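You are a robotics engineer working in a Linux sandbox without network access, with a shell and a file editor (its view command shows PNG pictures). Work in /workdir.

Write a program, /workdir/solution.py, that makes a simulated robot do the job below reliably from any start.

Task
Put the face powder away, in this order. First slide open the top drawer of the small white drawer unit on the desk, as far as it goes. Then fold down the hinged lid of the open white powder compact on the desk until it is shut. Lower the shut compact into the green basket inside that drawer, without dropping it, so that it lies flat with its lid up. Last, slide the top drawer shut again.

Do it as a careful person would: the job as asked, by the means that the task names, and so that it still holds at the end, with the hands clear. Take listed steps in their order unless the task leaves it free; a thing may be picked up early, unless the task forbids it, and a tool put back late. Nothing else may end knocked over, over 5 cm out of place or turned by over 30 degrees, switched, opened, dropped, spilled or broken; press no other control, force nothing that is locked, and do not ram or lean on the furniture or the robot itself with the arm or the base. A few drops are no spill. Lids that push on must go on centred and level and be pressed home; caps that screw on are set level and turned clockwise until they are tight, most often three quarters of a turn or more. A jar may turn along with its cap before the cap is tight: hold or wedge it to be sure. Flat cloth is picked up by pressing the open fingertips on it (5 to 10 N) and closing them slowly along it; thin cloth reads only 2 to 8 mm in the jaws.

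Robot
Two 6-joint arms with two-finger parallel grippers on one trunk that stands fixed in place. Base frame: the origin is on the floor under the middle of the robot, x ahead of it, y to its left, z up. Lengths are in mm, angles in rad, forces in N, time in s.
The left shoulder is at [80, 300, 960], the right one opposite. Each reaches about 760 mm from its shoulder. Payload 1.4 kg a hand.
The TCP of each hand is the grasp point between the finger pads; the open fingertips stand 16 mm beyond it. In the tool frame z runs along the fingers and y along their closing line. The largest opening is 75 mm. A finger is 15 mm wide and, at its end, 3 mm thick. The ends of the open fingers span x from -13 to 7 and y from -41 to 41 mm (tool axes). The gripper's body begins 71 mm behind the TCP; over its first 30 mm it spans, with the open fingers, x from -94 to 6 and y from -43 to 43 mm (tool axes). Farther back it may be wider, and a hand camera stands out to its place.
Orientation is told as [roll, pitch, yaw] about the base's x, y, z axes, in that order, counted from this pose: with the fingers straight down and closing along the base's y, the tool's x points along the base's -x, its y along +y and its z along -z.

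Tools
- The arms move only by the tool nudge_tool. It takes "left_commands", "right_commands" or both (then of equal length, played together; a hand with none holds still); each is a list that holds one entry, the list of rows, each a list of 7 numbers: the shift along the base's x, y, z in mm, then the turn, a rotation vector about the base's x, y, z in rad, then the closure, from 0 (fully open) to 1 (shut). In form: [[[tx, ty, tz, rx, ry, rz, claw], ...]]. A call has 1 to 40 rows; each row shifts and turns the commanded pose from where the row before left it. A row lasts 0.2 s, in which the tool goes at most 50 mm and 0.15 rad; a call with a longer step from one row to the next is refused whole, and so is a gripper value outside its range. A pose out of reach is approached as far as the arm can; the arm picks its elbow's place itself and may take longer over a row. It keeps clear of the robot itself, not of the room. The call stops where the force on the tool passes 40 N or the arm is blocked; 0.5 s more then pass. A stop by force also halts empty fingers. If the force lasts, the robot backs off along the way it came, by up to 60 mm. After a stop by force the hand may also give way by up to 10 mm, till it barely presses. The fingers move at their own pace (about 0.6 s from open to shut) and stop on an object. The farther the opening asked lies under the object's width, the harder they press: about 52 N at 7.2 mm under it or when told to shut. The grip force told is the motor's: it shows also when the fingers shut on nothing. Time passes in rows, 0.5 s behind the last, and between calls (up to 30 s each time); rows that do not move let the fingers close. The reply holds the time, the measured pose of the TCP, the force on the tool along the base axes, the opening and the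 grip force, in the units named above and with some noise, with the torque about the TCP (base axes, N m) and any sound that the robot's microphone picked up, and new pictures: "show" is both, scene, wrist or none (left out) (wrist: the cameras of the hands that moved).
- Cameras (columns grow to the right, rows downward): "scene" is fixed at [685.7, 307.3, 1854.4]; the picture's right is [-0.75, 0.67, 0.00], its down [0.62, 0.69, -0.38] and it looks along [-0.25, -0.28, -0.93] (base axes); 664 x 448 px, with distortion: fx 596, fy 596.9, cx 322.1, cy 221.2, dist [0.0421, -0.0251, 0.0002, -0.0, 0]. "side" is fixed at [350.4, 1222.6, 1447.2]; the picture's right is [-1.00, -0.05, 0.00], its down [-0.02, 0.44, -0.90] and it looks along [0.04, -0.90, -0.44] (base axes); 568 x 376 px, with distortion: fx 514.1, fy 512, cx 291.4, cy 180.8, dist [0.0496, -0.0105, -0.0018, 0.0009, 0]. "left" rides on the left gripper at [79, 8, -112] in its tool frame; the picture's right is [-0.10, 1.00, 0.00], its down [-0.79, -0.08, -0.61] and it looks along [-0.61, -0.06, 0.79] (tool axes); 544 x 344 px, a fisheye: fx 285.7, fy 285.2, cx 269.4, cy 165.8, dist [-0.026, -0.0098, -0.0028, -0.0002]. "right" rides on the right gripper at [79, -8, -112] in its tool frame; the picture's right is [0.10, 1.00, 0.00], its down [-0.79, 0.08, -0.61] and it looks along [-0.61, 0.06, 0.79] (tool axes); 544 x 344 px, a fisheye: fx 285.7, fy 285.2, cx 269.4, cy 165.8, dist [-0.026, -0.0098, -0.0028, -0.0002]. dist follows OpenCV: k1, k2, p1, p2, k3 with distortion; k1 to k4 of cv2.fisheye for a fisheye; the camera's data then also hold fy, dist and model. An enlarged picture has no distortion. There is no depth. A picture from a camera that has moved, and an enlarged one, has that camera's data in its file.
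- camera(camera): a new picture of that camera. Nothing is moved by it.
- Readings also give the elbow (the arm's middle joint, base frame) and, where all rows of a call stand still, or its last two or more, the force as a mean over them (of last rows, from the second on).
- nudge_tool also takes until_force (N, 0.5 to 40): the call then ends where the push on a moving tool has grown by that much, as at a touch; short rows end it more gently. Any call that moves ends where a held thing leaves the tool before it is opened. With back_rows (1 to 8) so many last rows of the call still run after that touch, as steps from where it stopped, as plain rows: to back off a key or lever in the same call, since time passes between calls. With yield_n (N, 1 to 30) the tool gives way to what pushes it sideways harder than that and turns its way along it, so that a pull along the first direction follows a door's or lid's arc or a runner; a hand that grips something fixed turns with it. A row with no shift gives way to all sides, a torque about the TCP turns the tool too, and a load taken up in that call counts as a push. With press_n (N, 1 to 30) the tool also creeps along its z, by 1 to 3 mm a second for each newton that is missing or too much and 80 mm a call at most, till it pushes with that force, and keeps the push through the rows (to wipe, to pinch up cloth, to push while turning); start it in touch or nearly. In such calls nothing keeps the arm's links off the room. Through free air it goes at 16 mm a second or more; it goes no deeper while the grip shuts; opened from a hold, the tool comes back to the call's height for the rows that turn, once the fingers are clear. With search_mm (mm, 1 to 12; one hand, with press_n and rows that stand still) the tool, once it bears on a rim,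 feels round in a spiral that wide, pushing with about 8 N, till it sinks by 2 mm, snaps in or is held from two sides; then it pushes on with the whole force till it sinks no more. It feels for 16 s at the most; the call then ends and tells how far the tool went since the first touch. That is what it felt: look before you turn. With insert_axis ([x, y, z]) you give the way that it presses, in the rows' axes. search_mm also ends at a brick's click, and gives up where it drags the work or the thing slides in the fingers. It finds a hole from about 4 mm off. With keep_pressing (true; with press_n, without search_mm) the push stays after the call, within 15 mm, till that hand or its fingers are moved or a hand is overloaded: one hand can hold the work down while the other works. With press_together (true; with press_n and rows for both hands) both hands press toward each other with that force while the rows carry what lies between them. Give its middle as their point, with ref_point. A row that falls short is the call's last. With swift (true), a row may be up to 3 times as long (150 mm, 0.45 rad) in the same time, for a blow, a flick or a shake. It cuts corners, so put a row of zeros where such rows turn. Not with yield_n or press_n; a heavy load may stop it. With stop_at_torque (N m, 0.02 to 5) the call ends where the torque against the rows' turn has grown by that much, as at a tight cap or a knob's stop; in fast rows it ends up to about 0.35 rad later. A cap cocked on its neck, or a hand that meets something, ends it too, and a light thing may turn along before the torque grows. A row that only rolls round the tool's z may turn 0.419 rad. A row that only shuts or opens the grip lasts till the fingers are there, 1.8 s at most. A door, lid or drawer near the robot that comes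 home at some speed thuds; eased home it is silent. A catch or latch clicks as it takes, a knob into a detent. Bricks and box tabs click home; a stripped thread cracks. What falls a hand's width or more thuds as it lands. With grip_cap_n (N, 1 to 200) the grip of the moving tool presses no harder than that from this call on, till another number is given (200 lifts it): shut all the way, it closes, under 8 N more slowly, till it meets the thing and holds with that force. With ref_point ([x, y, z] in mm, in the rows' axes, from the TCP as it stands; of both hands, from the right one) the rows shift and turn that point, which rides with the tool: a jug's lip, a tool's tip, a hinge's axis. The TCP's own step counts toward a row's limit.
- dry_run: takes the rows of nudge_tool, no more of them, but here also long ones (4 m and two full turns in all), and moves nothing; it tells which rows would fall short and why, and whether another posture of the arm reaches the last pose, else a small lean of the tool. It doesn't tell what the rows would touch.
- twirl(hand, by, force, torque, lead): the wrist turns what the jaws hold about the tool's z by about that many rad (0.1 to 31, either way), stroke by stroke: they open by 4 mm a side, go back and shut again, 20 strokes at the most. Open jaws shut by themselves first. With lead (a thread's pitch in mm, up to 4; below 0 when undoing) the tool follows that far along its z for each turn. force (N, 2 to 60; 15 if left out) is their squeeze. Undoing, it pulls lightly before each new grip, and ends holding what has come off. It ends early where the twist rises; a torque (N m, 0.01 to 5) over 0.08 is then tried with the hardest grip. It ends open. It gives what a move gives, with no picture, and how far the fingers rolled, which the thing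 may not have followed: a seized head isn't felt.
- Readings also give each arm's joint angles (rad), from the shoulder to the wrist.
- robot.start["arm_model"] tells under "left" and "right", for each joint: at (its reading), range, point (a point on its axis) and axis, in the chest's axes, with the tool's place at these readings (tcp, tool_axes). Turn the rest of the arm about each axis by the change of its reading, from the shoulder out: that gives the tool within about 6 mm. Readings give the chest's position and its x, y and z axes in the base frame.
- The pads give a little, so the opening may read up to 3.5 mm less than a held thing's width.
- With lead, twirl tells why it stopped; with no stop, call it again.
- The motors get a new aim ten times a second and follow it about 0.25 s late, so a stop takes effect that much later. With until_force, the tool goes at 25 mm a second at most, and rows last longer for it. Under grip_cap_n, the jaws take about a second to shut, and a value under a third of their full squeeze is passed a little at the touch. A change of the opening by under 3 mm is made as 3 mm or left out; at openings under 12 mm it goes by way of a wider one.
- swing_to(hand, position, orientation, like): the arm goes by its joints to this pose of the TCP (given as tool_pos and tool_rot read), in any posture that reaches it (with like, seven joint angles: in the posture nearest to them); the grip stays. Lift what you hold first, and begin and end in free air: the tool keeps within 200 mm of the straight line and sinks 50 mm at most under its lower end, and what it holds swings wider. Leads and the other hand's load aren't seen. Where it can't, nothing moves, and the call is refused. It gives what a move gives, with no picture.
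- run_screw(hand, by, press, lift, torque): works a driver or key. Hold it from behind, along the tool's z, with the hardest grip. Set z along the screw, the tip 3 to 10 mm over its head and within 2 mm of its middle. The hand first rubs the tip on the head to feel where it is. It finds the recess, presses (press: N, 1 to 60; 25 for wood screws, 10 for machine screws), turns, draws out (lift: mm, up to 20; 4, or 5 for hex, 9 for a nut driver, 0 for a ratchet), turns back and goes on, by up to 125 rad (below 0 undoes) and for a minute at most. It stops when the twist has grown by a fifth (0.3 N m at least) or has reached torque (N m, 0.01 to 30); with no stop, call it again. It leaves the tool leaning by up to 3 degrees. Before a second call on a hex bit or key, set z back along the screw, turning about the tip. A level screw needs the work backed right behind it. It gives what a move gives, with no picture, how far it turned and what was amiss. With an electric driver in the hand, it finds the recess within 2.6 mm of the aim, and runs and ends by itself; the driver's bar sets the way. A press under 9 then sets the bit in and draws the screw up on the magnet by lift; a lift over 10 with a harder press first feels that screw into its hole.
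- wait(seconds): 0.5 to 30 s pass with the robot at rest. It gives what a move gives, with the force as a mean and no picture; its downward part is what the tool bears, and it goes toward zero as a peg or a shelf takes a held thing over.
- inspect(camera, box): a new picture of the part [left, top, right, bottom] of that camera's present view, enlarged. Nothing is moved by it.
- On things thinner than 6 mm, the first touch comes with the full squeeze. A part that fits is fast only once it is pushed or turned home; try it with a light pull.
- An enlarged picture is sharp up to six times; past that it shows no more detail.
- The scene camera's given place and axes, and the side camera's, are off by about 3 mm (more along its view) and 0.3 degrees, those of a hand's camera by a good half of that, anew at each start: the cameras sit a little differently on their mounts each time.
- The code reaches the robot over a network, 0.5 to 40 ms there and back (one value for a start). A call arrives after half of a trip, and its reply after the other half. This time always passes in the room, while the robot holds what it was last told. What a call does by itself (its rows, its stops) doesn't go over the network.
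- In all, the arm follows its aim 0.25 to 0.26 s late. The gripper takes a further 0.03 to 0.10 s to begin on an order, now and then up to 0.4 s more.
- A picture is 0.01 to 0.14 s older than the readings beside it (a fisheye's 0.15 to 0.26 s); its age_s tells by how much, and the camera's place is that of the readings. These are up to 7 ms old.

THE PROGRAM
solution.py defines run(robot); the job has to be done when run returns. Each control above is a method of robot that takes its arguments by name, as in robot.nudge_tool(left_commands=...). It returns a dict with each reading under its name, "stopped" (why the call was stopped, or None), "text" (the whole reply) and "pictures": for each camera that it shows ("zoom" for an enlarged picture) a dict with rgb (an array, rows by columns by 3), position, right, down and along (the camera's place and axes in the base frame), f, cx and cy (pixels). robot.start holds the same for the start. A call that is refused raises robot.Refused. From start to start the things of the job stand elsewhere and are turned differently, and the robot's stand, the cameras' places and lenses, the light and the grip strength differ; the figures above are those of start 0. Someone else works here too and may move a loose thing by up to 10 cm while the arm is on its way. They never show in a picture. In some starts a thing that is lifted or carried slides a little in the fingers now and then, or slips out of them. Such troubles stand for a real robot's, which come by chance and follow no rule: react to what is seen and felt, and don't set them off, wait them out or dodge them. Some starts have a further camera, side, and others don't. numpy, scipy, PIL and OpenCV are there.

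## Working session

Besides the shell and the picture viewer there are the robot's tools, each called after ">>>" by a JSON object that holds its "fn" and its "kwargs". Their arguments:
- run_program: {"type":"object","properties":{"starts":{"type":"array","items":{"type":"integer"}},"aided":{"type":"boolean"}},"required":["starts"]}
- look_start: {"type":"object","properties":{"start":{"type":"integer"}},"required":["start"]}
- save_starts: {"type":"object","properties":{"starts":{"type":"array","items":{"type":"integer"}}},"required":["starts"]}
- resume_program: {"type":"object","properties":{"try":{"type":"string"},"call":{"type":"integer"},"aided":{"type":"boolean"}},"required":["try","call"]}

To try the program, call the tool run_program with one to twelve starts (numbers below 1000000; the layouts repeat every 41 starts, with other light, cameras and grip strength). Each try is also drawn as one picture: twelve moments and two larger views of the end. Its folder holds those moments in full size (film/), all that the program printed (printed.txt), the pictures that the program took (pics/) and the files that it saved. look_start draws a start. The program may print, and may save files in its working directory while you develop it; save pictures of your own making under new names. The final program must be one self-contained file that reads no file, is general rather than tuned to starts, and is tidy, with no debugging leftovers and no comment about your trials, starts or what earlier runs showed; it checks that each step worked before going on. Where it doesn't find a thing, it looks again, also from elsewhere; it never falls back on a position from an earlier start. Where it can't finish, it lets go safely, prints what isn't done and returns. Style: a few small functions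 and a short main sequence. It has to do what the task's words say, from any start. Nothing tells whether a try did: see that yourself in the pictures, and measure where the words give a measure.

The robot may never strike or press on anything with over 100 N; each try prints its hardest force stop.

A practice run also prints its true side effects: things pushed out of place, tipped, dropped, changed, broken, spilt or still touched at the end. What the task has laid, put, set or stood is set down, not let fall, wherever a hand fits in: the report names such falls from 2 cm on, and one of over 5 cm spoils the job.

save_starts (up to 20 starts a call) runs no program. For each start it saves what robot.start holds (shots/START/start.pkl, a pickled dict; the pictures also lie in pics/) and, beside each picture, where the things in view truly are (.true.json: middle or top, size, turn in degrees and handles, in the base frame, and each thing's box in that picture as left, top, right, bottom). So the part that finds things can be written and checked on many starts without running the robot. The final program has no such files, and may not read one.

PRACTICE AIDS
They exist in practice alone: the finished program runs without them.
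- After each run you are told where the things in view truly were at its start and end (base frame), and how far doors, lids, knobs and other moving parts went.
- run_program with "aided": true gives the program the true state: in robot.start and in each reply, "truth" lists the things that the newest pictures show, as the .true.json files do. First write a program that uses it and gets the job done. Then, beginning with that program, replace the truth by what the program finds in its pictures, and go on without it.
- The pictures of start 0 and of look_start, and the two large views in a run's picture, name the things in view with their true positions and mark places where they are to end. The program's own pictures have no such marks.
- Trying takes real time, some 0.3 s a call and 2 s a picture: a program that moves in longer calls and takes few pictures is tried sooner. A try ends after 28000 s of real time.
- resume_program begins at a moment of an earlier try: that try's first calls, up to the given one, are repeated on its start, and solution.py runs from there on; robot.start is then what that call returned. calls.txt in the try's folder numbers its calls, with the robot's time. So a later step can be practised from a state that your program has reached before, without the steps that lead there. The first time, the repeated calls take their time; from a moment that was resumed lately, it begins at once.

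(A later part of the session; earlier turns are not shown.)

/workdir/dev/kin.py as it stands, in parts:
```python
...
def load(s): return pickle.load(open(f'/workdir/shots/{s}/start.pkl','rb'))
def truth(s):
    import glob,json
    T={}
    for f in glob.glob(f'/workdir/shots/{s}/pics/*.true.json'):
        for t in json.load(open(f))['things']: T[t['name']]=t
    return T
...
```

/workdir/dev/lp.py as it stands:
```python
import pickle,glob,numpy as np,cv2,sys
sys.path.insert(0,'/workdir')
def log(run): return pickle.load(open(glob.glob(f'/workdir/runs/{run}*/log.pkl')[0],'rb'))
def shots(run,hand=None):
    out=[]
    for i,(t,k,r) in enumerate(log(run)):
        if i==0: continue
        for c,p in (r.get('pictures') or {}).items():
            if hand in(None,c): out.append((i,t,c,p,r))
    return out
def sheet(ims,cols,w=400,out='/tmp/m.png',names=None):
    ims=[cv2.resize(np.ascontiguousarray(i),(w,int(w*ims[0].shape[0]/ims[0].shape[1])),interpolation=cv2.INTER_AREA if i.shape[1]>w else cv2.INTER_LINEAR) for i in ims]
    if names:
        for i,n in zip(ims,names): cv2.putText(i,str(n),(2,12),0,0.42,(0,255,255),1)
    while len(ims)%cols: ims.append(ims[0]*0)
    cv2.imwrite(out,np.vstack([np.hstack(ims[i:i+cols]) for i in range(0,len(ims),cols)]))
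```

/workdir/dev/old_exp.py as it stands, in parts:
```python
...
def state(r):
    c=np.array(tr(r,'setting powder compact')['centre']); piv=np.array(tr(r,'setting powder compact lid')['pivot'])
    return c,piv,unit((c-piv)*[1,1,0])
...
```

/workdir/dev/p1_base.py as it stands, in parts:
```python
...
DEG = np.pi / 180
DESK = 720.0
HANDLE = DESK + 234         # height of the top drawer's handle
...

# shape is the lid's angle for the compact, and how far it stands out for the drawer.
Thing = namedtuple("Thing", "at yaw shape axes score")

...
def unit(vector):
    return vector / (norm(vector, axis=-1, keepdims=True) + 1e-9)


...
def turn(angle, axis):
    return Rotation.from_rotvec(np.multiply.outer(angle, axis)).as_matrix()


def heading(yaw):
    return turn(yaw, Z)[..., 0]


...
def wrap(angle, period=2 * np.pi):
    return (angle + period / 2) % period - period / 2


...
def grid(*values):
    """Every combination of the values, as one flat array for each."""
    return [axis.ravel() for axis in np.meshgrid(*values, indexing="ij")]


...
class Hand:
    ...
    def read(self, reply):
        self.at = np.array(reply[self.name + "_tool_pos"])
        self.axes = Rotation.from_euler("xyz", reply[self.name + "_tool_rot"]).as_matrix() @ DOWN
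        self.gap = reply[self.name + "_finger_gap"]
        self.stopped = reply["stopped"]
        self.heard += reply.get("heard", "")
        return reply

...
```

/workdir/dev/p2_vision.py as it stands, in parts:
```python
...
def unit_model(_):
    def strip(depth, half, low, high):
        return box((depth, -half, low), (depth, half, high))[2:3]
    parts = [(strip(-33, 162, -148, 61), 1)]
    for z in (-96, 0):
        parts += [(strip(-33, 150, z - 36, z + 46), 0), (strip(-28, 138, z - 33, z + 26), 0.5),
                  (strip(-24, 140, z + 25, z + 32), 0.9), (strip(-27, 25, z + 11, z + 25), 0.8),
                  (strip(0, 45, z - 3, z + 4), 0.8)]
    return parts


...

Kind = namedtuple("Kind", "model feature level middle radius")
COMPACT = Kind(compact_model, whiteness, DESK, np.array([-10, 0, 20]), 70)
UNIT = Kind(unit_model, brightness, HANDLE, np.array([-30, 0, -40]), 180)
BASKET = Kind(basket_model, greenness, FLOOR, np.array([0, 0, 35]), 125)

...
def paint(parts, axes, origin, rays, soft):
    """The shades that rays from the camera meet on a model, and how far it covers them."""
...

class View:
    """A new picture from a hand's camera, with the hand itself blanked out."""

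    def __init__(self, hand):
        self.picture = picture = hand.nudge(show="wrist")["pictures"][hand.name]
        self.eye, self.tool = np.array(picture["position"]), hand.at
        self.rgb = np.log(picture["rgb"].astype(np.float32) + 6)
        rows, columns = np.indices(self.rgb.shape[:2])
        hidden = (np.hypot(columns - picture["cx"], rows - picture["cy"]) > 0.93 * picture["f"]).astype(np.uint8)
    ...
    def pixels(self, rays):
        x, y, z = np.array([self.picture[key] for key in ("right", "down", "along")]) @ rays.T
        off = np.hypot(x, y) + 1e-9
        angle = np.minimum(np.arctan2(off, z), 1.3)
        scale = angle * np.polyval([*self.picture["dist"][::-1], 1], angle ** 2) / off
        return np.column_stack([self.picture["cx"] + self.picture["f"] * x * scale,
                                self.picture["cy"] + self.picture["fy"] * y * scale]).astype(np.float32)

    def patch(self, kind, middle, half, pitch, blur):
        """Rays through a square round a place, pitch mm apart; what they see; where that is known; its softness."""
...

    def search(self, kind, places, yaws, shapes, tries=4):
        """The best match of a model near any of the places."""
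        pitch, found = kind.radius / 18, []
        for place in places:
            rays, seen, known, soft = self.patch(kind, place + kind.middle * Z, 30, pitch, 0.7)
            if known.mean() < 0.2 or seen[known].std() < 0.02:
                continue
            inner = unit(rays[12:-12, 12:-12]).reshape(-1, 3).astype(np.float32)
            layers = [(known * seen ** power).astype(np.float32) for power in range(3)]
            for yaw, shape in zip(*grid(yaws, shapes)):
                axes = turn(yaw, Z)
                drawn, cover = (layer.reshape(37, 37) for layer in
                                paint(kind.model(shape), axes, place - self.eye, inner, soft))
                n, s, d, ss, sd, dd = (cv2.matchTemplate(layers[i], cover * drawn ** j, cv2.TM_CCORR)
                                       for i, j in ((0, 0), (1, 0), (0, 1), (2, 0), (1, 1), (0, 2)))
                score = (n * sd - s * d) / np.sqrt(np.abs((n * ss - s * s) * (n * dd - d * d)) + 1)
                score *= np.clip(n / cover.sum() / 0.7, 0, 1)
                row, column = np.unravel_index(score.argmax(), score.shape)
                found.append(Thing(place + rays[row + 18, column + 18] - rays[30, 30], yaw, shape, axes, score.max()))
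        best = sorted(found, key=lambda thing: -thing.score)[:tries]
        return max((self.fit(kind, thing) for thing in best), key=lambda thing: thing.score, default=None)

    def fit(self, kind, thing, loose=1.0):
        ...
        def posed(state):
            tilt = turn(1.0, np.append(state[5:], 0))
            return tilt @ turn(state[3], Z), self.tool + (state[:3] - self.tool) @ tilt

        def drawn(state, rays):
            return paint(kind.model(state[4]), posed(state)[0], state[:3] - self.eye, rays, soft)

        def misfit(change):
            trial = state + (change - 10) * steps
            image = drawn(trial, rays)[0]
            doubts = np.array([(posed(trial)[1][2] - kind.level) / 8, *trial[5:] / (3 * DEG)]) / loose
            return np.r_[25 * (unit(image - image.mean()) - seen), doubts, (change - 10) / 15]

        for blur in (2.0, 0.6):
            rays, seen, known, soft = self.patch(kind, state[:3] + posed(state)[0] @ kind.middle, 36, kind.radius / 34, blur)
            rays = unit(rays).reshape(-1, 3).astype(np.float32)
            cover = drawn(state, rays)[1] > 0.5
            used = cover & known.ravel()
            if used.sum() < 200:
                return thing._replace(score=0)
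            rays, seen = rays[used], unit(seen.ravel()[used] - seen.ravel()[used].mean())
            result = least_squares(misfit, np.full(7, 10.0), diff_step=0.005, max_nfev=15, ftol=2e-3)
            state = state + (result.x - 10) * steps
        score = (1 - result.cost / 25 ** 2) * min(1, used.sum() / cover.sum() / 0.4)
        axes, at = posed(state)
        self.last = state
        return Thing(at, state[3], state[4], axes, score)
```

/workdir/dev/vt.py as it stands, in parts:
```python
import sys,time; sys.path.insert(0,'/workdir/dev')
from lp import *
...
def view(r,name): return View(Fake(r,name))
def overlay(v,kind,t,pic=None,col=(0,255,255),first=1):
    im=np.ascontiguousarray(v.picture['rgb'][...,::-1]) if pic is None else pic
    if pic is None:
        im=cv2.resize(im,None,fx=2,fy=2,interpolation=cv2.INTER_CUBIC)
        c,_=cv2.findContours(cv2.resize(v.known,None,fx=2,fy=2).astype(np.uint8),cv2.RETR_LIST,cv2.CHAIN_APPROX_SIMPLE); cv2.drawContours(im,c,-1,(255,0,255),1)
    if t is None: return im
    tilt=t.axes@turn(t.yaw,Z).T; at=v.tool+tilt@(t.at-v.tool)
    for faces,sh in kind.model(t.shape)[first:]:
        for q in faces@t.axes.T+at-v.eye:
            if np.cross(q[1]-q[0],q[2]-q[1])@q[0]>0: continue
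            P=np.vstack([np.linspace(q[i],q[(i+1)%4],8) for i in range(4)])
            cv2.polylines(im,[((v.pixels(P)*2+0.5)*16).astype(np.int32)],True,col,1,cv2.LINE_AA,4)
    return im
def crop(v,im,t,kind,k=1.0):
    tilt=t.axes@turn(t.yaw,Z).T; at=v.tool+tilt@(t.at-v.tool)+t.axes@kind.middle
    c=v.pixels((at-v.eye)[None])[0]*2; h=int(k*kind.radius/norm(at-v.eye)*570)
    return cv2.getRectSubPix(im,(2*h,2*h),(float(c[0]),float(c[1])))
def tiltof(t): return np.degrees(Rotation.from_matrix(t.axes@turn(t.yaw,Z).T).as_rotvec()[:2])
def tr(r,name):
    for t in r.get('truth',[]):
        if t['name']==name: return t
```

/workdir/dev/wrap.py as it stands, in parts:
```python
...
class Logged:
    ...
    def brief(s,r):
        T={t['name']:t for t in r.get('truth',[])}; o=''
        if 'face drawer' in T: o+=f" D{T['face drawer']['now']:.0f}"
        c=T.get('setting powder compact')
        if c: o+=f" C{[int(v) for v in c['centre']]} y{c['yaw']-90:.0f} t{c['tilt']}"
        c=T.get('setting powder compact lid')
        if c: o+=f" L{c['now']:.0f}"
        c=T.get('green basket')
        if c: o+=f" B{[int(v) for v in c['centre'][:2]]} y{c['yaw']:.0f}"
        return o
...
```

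View /tmp/m.png

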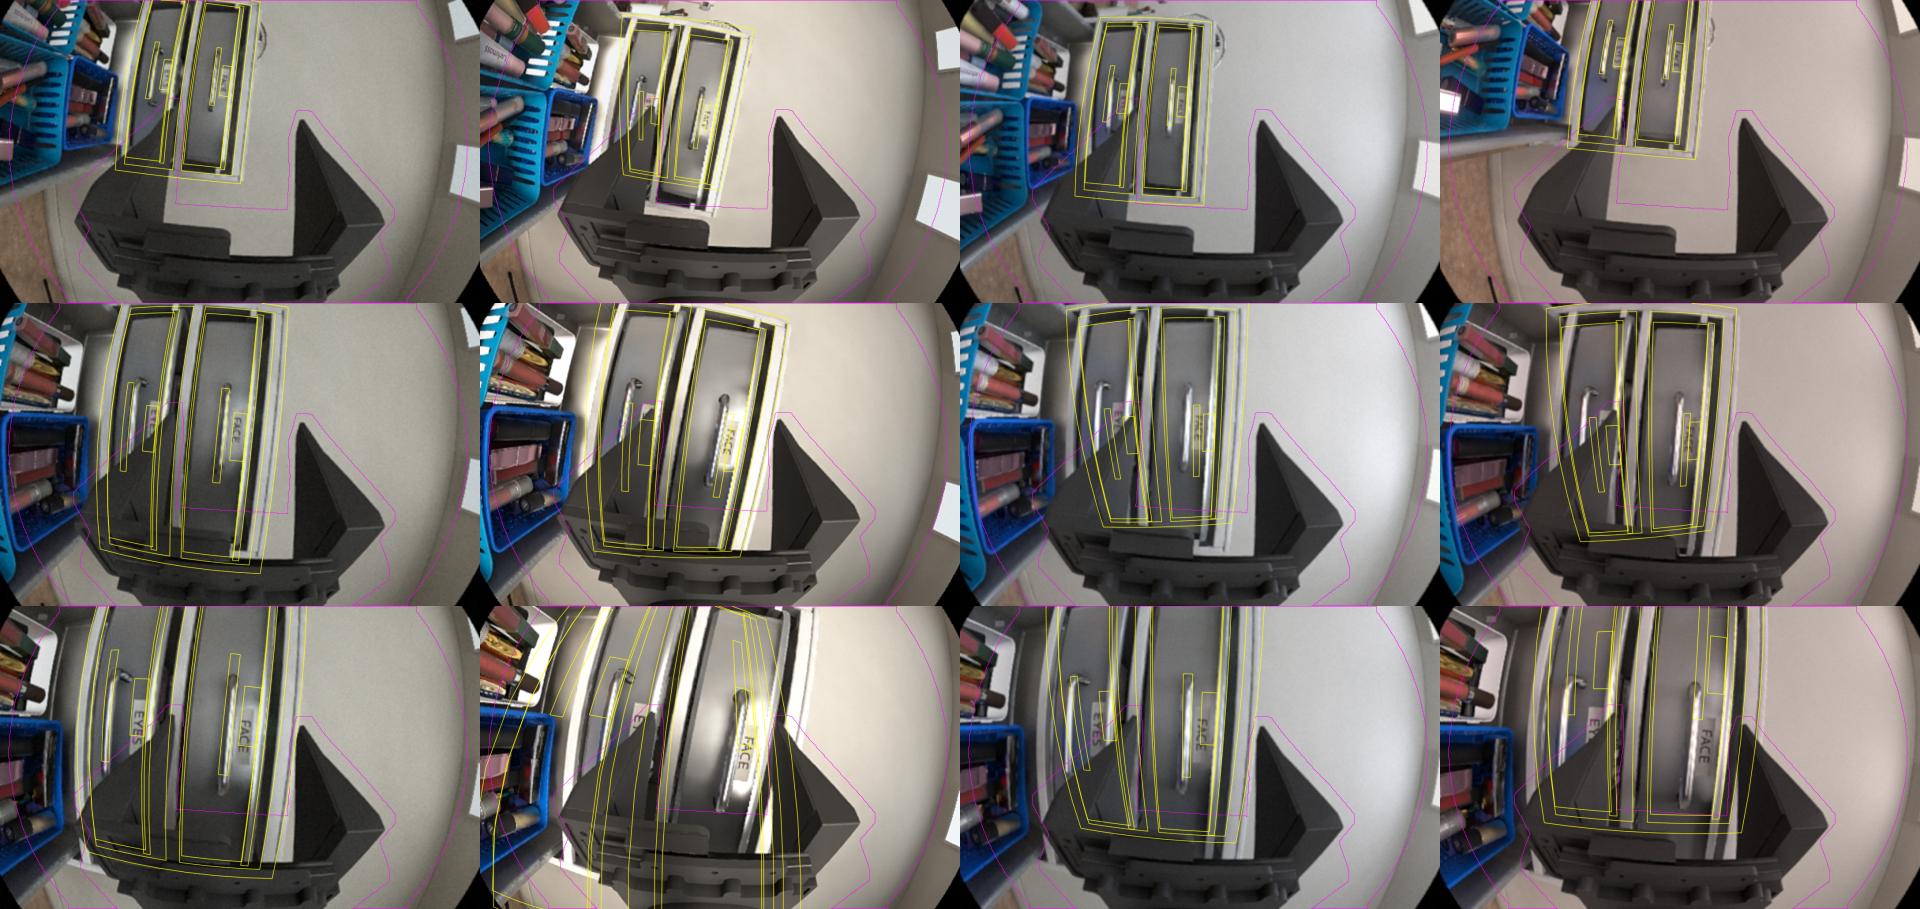

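```bash
cd /workdir; python3 - <<'E'
import re
s=open('dev/p2_vision.py').read()
s=s.replace('''class View:''','''def detail(image, weight, sigma):
    """An image without its slow changes, which come from the light."""
    weight = weight.astype(np.float32)
    return (image - cv2.GaussianBlur(image * weight, (0, 0), sigma) / (cv2.GaussianBlur(weight, (0, 0), sigma) + 1e-6)) * weight


class View:''')
s=s.replace('''layers = [(known * seen ** power).astype(np.float32) for power in range(3)]''','''layers = [known * detail(seen, known, kind.grain / pitch) ** power for power in range(3)]''')
s=s.replace('''                n, s, d, ss, sd, dd = (cv2.matchTemplate(layers[i], cover * drawn ** j, cv2.TM_CCORR)
                                       for i, j in ((0, 0), (1, 0), (0, 1), (2, 0), (1, 1), (0, 2)))
                score = (n * sd - s * d) / np.sqrt(np.abs((n * ss - s * s) * (n * dd - d * d)) + 1)
                score *= np.clip(n / cover.sum() / 0.7, 0, 1)
''','''                drawn = detail(drawn, cover, kind.grain / pitch)
                shown, both, own, other = (cv2.matchTemplate(layers[i], cover * drawn ** j, cv2.TM_CCORR)
                                           for i, j in ((0, 0), (1, 1), (2, 0), (0, 2)))
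                score = both / np.sqrt(np.abs(own * other) + 0.01) * np.clip(shown / cover.sum() / 0.7, 0, 1)
''')
s=s.replace('"model feature level middle radius"','"model feature level middle radius grain"')
s=s.replace('20]), 70)','20]), 70, 14)').replace('-40]), 180)','-40]), 180, 14)').replace('35]), 125)','35]), 125, 30)')
s=s.replace('''            image = drawn(trial, rays)[0]
''','''            image = np.zeros(used.shape, np.float32)
            image[used] = drawn(trial, rays[used])[0]
''')
s=s.replace('25 * (unit(image - image.mean()) - seen)','25 * (unit(detail(image, used, kind.grain / pitch)[used]) - seen)')
s=s.replace('''        for blur in (2.0, 0.6):
            rays, seen, known, soft = self.patch(kind, state[:3] + posed(state)[0] @ kind.middle, 36, kind.radius / 34, blur)
            rays = unit(rays).reshape(-1, 3).astype(np.float32)
            cover = drawn(state, rays)[1] > 0.5
            used = cover & known.ravel()
''','''        for half in (20, 45):
            pitch = kind.radius / half
            rays, seen, known, soft = self.patch(kind, state[:3] + posed(state)[0] @ kind.middle, half, pitch, 0.6)
            rays = unit(rays).astype(np.float32)
            cover = drawn(state, rays.reshape(-1, 3))[1].reshape(known.shape) > 0.5
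            used = cover & known
''')
s=s.replace('used.sum() < 200','used.sum() < 100')
s=s.replace('''rays, seen = rays[used], unit(seen.ravel()[used] - seen.ravel()[used].mean())''','''seen = unit(detail(seen, used, kind.grain / pitch)[used])''')
open('dev/p2_vision.py','w').write(s)
E
cat > /tmp/u.py <<'E'
import sys; sys.path.insert(0,'/workdir/dev')
from vt import *
ims=[];rect=[];F={}
for s in (2,3,4,6):
  for j in (0,1,2):
    i,tag,c,p,r=shots(f'010_start{s}')[j]
    v=view(r,'right'); h=np.array(tr(r,'face drawer')['handles'][0]); t0=time.time()
    if j==0:
        x,y=grid(np.arange(620,790,50),np.arange(-210,-10,60))
        t=v.search(UNIT,np.c_[x,y,0*x+HANDLE],np.array([120,135,150])*DEG,[0])
    else: t=v.search(UNIT,[t.at],[t.yaw],[0])
    print(s,j,t.at-h,round(t.yaw/DEG,1),tiltof(t),round(t.score,2),round(time.time()-t0,2))
    ims.append(overlay(v,UNIT,t,first=0)); F[s,j]=t
    tilt=t.axes@turn(t.yaw,Z).T; at=v.tool+tilt@(t.at-v.tool)
    zz,yy=np.mgrid[80:-170:-.5,-190:190:.5]
    P=np.c_[np.full(zz.size,-31),yy.ravel(),zz.ravel()]@t.axes.T+at-v.eye
    im=cv2.remap(v.picture['rgb'][...,::-1].copy(),v.pixels(P).reshape(*zz.shape,2),None,cv2.INTER_CUBIC)
    for z in range(-160,80,20): im[int((80-z)*2),::8]=(0,255,255); cv2.putText(im,str(z),(0,int((80-z)*2)-2),0,.4,(0,0,255))
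    for y in range(-180,190,20): im[::8,int((y+190)*2)]=(0,255,255); cv2.putText(im,str(y),(int((y+190)*2),10),0,.35,(0,0,255))
    if j<2 and s in(3,4): rect.append(im)
sheet(rect,2,760)
sheet(ims,3,480,'/tmp/m2.png')
E
python3 /tmp/u.py
```

```text
2 0 [ 4.   5.  13.2] 132.1 [4.6 2.8] 0.77 0.83
2 1 [39.4 44.1 -6.8] 132.7 [ 1.2 -0.9] 0.68 0.16
2 2 [24.5 21.3 -1.3] 135.3 [2.6 0.9] 0.8 0.15
3 0 [-53.3 105.9  95. ] 130.6 [ 6.4 -3.1] 0.36 0.75Traceback (most recent call last):
  File "/tmp/u.py", line 12, in <module>
    print(s,j,t.at-h,round(t.yaw/DEG,1),tiltof(t),round(t.score,2),round(time.time()-t0,2))
              ^^^^
AttributeError: 'NoneType' object has no attribute 'at'
```

View /tmp/m.png

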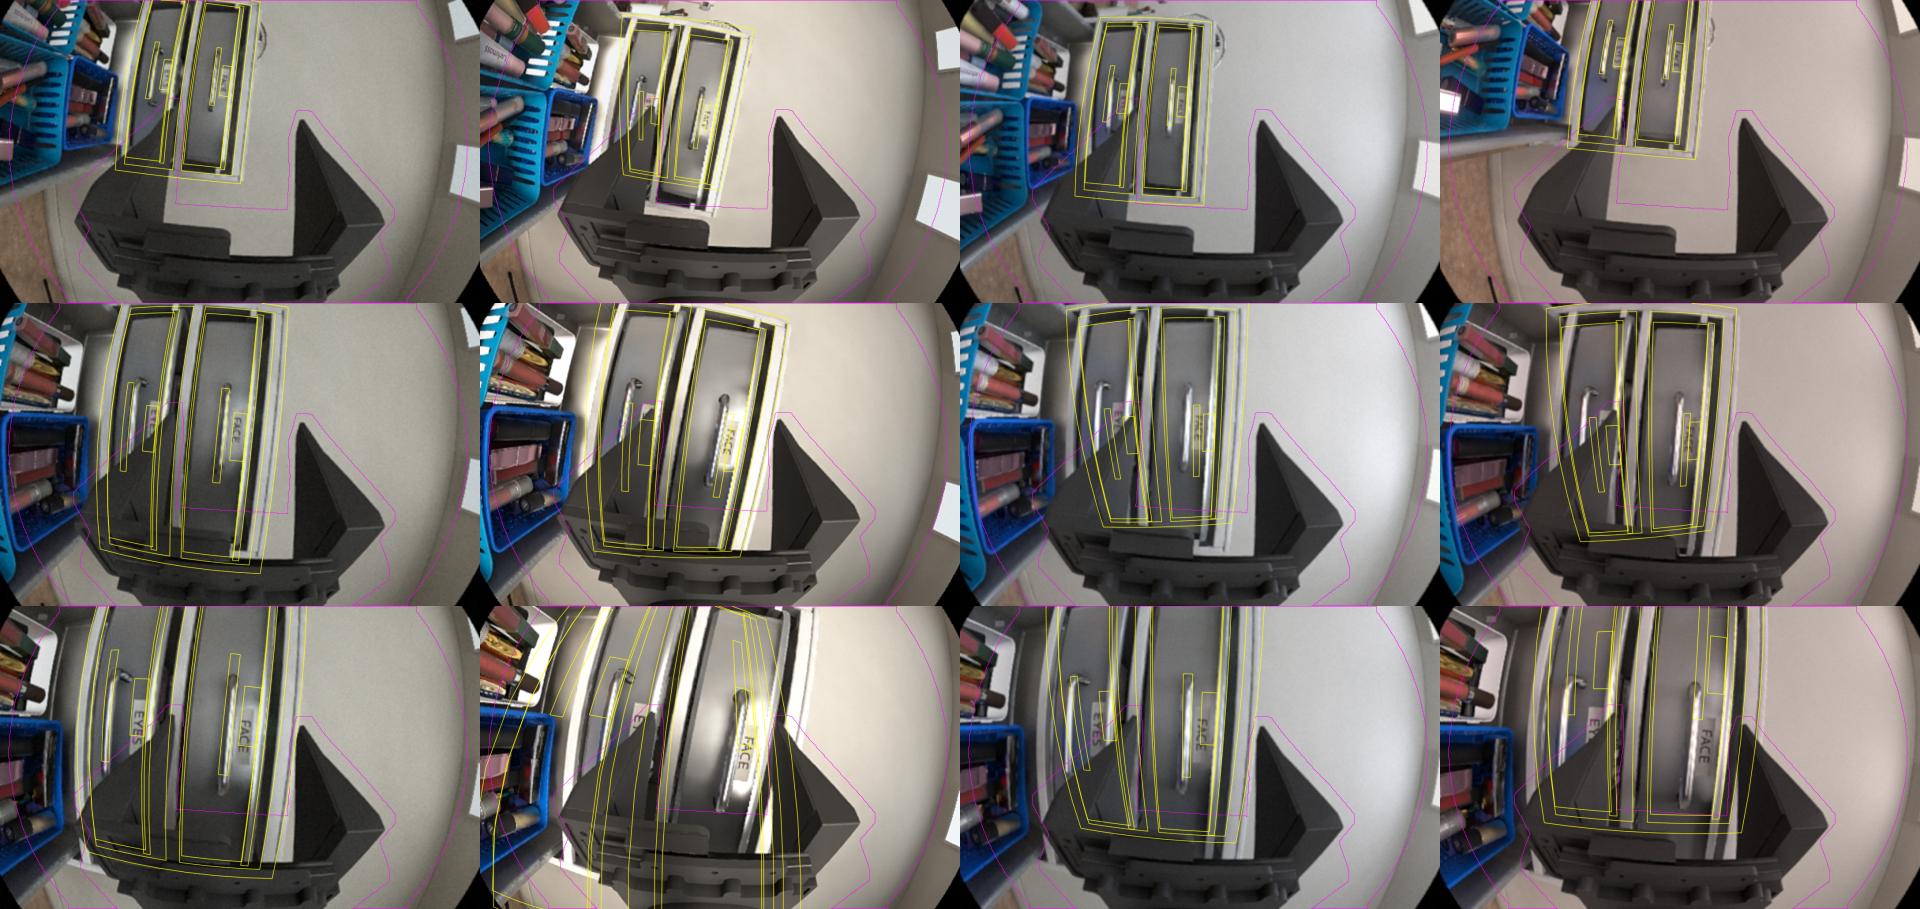

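```bash
cd /workdir; python3 - <<'E'
s=open('dev/p1_base.py').read()
s=s.replace('''# shape is the lid's angle for the compact, and how far it stands out for the drawer.
Thing = namedtuple("Thing", "at yaw shape axes score")''','''# A thing as a hand sees it: its place and heading, its lid's angle, and the tilt that the hand's reading is off by.
Thing = namedtuple("Thing", "at yaw lid tilt score", defaults=(0.0, 0 * Z, 0.0))''')
open('dev/p1_base.py','w').write(s)
s=open('dev/p2_vision.py').read()
a=s.index('    def search(')
s=s[:a]+'''    def search(self, kind, places, yaws, lids=(0,), rolls=(0,), tries=4):
        """The best match of a model near any of the places."""
        pitch, found = kind.radius / 18, []
        for place in places:
            rays, seen, known, soft = self.patch(kind, place + kind.middle * Z, 28, pitch, 0.7)
            if known.mean() < 0.15 or seen[known].std() < 0.02:
                continue
            inner = unit(rays[10:-10, 10:-10]).reshape(-1, 3).astype(np.float32)
            layers = [known * detail(seen, known, kind.grain / pitch) ** power for power in range(3)]
            for yaw, lid, roll in zip(*grid(yaws, lids, rolls)):
                tilt = roll * heading(yaw)
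                drawn, cover = (layer.reshape(37, 37) for layer in
                                paint(kind.model(lid), turn(1, tilt) @ turn(yaw, Z), place - self.eye, inner, soft))
                drawn = detail(drawn, cover, kind.grain / pitch)
                shown, both, own, other = (cv2.matchTemplate(layers[i], cover * drawn ** j, cv2.TM_CCORR)
                                           for i, j in ((0, 0), (1, 1), (2, 0), (0, 2)))
                score = both / np.sqrt(np.abs(own * other) + 0.01) * np.clip(shown / cover.sum() / 0.6, 0, 1)
                row, column = np.unravel_index(score.argmax(), score.shape)
                at = place + rays[row + 18, column + 18] - rays[28, 28]
                found.append(Thing(self.tool + (at - self.tool) @ turn(1, tilt), yaw, lid, tilt, score.max()))
        best = sorted(found, key=lambda thing: -thing.score)[:tries]
        return max((self.fit(kind, thing) for thing in best), key=lambda thing: thing.score, default=NOTHING)

    def fit(self, kind, thing, loose=1.0):
        """Refine a guess. The thing stands upright, so a tilt in the picture is the error of the hand's reading."""
        state = np.r_[self.tool + turn(1, thing.tilt) @ (thing.at - self.tool), thing.yaw, thing.lid, thing.tilt[:2]]
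        steps = np.array([3, 3, 3, 0.05, 0.1, 0.05, 0.05])

        def told(state):
            tilt = np.append(state[5:], 0)
            return Thing(self.tool + (state[:3] - self.tool) @ turn(1, tilt), state[3], state[4], tilt)

        def drawn(state, rays):
            axes = turn(1, np.append(state[5:], 0)) @ turn(state[3], Z)
            return paint(kind.model(state[4]), axes, state[:3] - self.eye, rays, soft)

        def misfit(change):
            trial = state + (change - 10) * steps
            image = np.zeros(used.shape, np.float32)
            image[used] = drawn(trial, rays[used])[0]
            doubts = np.r_[(told(trial).at[2] - kind.level) / 8, trial[5:] / (3 * DEG)] / loose
            return np.r_[25 * (unit(detail(image, used, kind.grain / pitch)[used]) - seen), doubts, (change - 10) / 15]

        for half in (20, 45):
            pitch = kind.radius / half
            rays, seen, known, soft = self.patch(kind, state[:3] + turn(state[3], Z) @ kind.middle, half, pitch, 0.6)
            rays = unit(rays).astype(np.float32)
            cover = drawn(state, rays.reshape(-1, 3))[1].reshape(known.shape) > 0.5
            used = cover & known
            if used.sum() < 60:
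                return NOTHING
            seen = unit(detail(seen, used, kind.grain / pitch)[used])
            result = least_squares(misfit, np.full(7, 10.0), diff_step=0.005, max_nfev=15, ftol=2e-3)
            state = state + (result.x - 10) * steps
        return told(state)._replace(score=(1 - result.cost / 25 ** 2) * min(1, used.sum() / cover.sum() / 0.35))
'''
s=s.replace("Kind = namedtuple","NOTHING = Thing(0 * Z, 0.0)\nKind = namedtuple")
open('dev/p2_vision.py','w').write(s)
s=open('dev/vt.py').read()
s=s.replace("tilt=t.axes@turn(t.yaw,Z).T; at=v.tool+tilt@(t.at-v.tool)\n","axes,at=placed(v,t)\n").replace("kind.model(t.shape)","kind.model(t.lid)").replace("faces@t.axes.T","faces@axes.T")
s=s.replace("tilt=t.axes@turn(t.yaw,Z).T; at=v.tool+tilt@(t.at-v.tool)+t.axes@kind.middle","axes,at=placed(v,t); at=at+axes@kind.middle")
s=s.replace("np.degrees(Rotation.from_matrix(t.axes@turn(t.yaw,Z).T).as_rotvec()[:2])","np.degrees(t.tilt[:2])")
s+="def placed(v,t): T=turn(1,t.tilt); return T@turn(t.yaw,Z),v.tool+T@(t.at-v.tool)\n"
open('dev/vt.py','w').write(s)
s=open('/tmp/u.py').read()
s=s.replace("np.array([120,135,150])*DEG,[0])","np.array([125,145])*DEG,rolls=np.array([-6,0,6])*DEG)").replace("t=v.search(UNIT,[t.at],[t.yaw],[0])","t=v.fit(UNIT,t)")
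s=s.replace("tilt=t.axes@turn(t.yaw,Z).T; at=v.tool+tilt@(t.at-v.tool)","axes,at=placed(v,t)").replace("t.axes.T","axes.T")
open('/tmp/u.py','w').write(s)
E
rm /tmp/m.png; python3 /tmp/u.py
```

```text
2 0 [2.6 6.5 8.3] 130.7 [3.7 2.2] 0.74 0.78
2 1 [-4.6 -1.4 -2.8] 134.5 [2.  0.3] 0.76 0.12
2 2 [-3.7 -7.4 -1.4] 135.8 [2.4 1. ] 0.81 0.11
3 0 [-17.2   3.8  16.9] 133.9 [ 7.7 -2.1] 0.75 0.86
3 1 [-15.4  -0.8  17.6] 134.1 [ 7.1 -2.5] 0.74 0.15
3 2 [-18.1  -8.6  15.4] 135.8 [ 5.7 -3.3] 0.73 0.13
4 0 [13.5  4.3 10. ] 132.4 [1.9 3.2] 0.77 0.88
4 1 [ 1.  -2.1 -4.1] 135.5 [0.3 1. ] 0.72 0.17
4 2 [ 4.8 -5.5 -3.4] 136.4 [0.4 1.5] 0.77 0.11
6 0 [-8.9  5.7 18.7] 131.8 [2.4 1.4] 0.71 0.78
6 1 [-13.1   0.1   9.8] 134.1 [ 0.9 -0.7] 0.73 0.11
6 2 [-16.7  -4.3   8.3] 134.0 [-0.3 -1.6] 0.71 0.1
```

View /tmp/m.png

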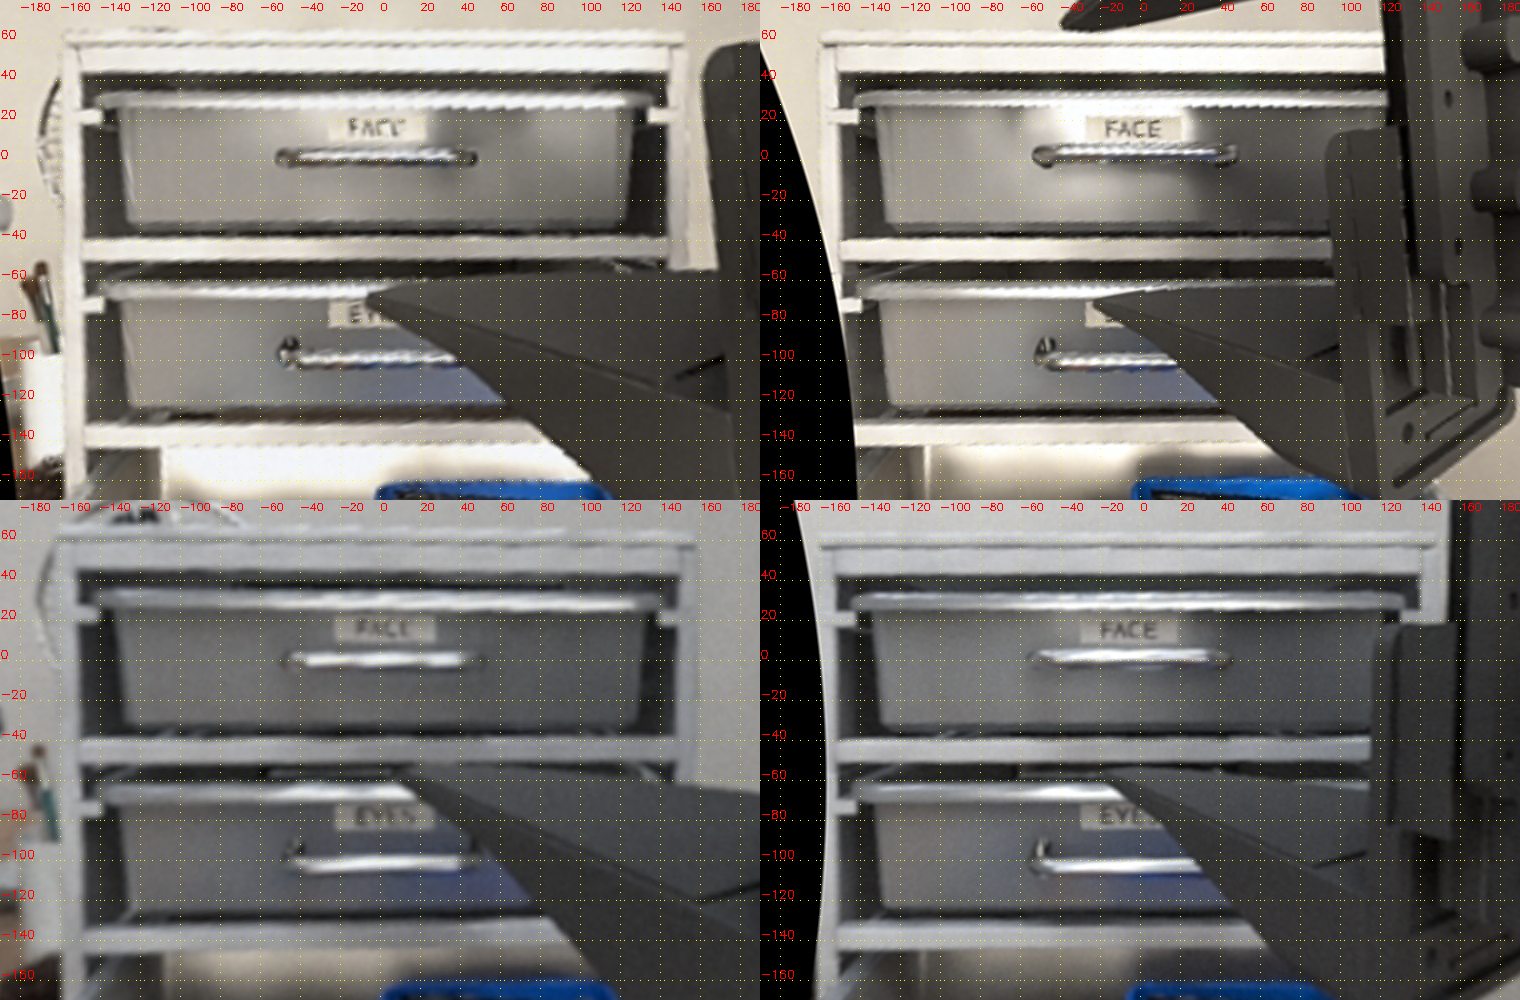

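```bash
cd /workdir; python3 - <<'E'
s=open('dev/p2_vision.py').read()
a=s.index('    parts = [(strip(-33, 162'); b=s.index('    return parts')
s=s[:a]+'''    parts = [(strip(-33, 160, -146, 66), 1)]
    for z in (-96, 0):
        parts += [(strip(-33, 148, z - 37, z + 44), 0), (strip(-28, 127, z - 33, z + 26), 0.45),
                  (strip(-24, 141, z + 25, z + 32), 0.9), (strip(-27, 24, z + 9, z + 22), 0.7),
                  (strip(0, 38, z - 2, z + 4), 0.9)]
'''+s[b:]
open('dev/p2_vision.py','w').write(s)
E
python3 /tmp/u.py
cat > /tmp/c.py <<'E'
import sys; sys.path.insert(0,'/workdir/dev')
from vt import *
from kin import load,truth
ims=[];names=[]
x,y=grid(np.arange(230,660,70),np.arange(30,530,70)); places=np.c_[x,y,0*x+DESK]
def one(r,c,name):
    v=view(r,'left'); t0=time.time()
    t=v.search(COMPACT,places,np.arange(0,360,20)*DEG,np.array([0,100])*DEG)
    e=t.at-np.array(c['centre'])+[0,0,4]
    print(name,e,round(wrap(t.yaw-(c['yaw']-90)*DEG)/DEG),'lid',round(t.lid/DEG),tiltof(t),round(t.score,2),round(time.time()-t0,1))
    ims.append(crop(v,overlay(v,COMPACT,t),t,COMPACT,1.1)); names.append(f'{name} {t.score:.2f}')
for s in range(30): one(load(s),truth(s)['setting powder compact'],s)
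for s in (2,3,4,6):
    for j in (4,5):
        r=shots(f'010_start{s}')[j][4]; one(r,tr(r,'setting powder compact'),f'{s}.{j}')
sheet(ims,8,200,names=names)
E
python3 /tmp/c.py
```

```text
2 0 [-4.6  7.1 -2.2] 132.8 [2.1 0.4] 0.8 0.84
2 1 [-3.6  2.9 -3. ] 134.1 [ 1.9 -0.1] 0.79 0.12
2 2 [ 1.1 -1.  -1.4] 136.4 [2.3 0.5] 0.8 0.15
3 0 [-17.2   3.4  11.4] 135.6 [ 6.7 -3.1] 0.79 0.9
3 1 [-14.5  -0.1  18.1] 135.0 [ 7.  -2.6] 0.77 0.13
3 2 [-14.2  -4.3  16.7] 135.9 [ 6.1 -3.1] 0.7 0.12
4 0 [ 6.4  8.9 -0.2] 133.4 [0.4 1.5] 0.83 0.7
4 1 [ 0.7  2.2 -5.5] 135.1 [-0.2  0.5] 0.77 0.11
4 2 [ 5.9 -2.3 -4.1] 137.2 [0.1 0.8] 0.79 0.11
6 0 [-15.    4.4  11.7] 133.6 [1.3 0.1] 0.76 0.71
6 1 [-12.2   1.8  10.1] 134.8 [ 0.7 -0.8] 0.8 0.11
6 2 [-10.    2.    8.5] 134.9 [-0.3 -2. ] 0.72 0.1
0 [-5.8 -2.1  3.5] 1 lid 101 [-0.7 -1.7] 0.92 3.8
1 [3.4 0.5 3.8] 6 lid 99 [0.2 1.9] 0.95 3.4
2 [18.1  2.9  3.3] -176 lid 100 [-0.1  3. ] 0.83 3.2
3 [6.7 5.  5.8] -2 lid 104 [-2.   1.7] 0.95 3.7
4 [-6.8 -1.4  1.6] 0 lid 102 [ 2.6 -1.5] 0.9 3.7
5 [ 51.7 197.5  -0.4] 55 lid 1 [-1.1  1.1] 0.63 3.4
6 [0.7 1.7 5.7] -2 lid 100 [-2.6  2.9] 0.96 3.6
7 [0.9 3.3 3.3] 0 lid 99 [-2.5 -1.8] 0.98 3.5
8 [-4.3 -3.5  7.1] 1 lid 102 [1.  1.3] 0.94 3.7
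9 [-1.2 -1.   1.7] 1 lid 98 [ 0.7 -0.1] 0.92 3.8
10 [ -3.3 -17.2  -8.5] 91 lid 96 [4.8 2.3] 0.91 3.4
11 [ 3.1 -1.1  9. ] 4 lid 102 [3.6 3.7] 0.96 3.3
12 [-2.7  1.1 -1.7] 0 lid 102 [ 0.4 -0.9] 0.93 3.8
13 [-2.6  3.7  3.6] -1 lid 101 [-1.5 -1.4] 0.89 4.0
14 [ 3.3  3.1 -5.5] 4 lid 102 [-0.6  0.4] 0.98 3.7
15 [-5.7 -3.2  3.6] -2 lid 100 [2.4 2.7] 0.97 3.9
16 [ 5.4 -2.  -3.9] -1 lid 101 [0.4 2.5] 0.95 3.6
17 [  5.5 -17.4   0.2] 88 lid 127 [ 4.9 -0.6] 0.87 3.9
18 [-4.7  4.  -5. ] 1 lid 101 [1.8 2.9] 0.91 3.4
19 [  90.8 -195.5   16.4] -9 lid -8 [7.1 2.1] 0.75 3.5
20 [144.7 138.9  36.1] -117 lid 11 [ 0.3 -8.6] 0.88 3.7
21 [ 1.4 -8.   0.9] -3 lid 103 [2.  1.1] 0.97 3.7
22 [-5.8 -1.9  3.4] -2 lid 97 [-1.1 -0.4] 0.94 3.8
23 [-13.8  -6.6   5. ] 90 lid 112 [ 2.4 -0.7] 0.92 3.5
24 [-3.4 -3.   0.8] 2 lid 100 [ 1.4 -0.4] 0.89 3.5
25 [-1.  -3.7  5.3] 0 lid 100 [1.6 0.1] 0.9 3.6
26 [ 5.5 -7.2 -4.9] -6 lid 102 [0.5 0.8] 0.95 3.3
27 [137.  245.8  12.4] -26 lid 4 [ 9.6 -9.4] 0.97 3.6
28 [191.8 217.8   7.9] -101 lid 8 [ 1.  -1.8] 0.73 3.9
29 [127.3  41.5  48.2] 76 lid -20 [ 1.7 -9.1] 0.92 3.6
2.4 [12.4 10.   3.1] 4 lid 99 [-0.2  2.7] 0.98 3.4
2.5 [ -9.2 -30.4  12.6] 94 lid 100 [ 7.4 -0.2] 0.84 3.7
3.4 [10.4 -1.1  9.4] -2 lid 102 [-1.   1.3] 0.94 4.2
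3.5 [7.2 7.5 7.8] -2 lid 103 [-1.3  1.1] 0.97 3.8
4.4 [-1.9 -0.5  0.7] -1 lid 100 [1.6 0.5] 0.91 4.4
4.5 [-2.7 -1.5  2.2] -1 lid 100 [1.8 0.2] 0.93 4.5
6.4 [ 1.7 -3.5  1.7] 88 lid 93 [-0.9  2.2] 0.96 4.2
6.5 [-5.  -1.5  3.8] -2 lid 100 [-1.   1.6] 0.9 3.5
```

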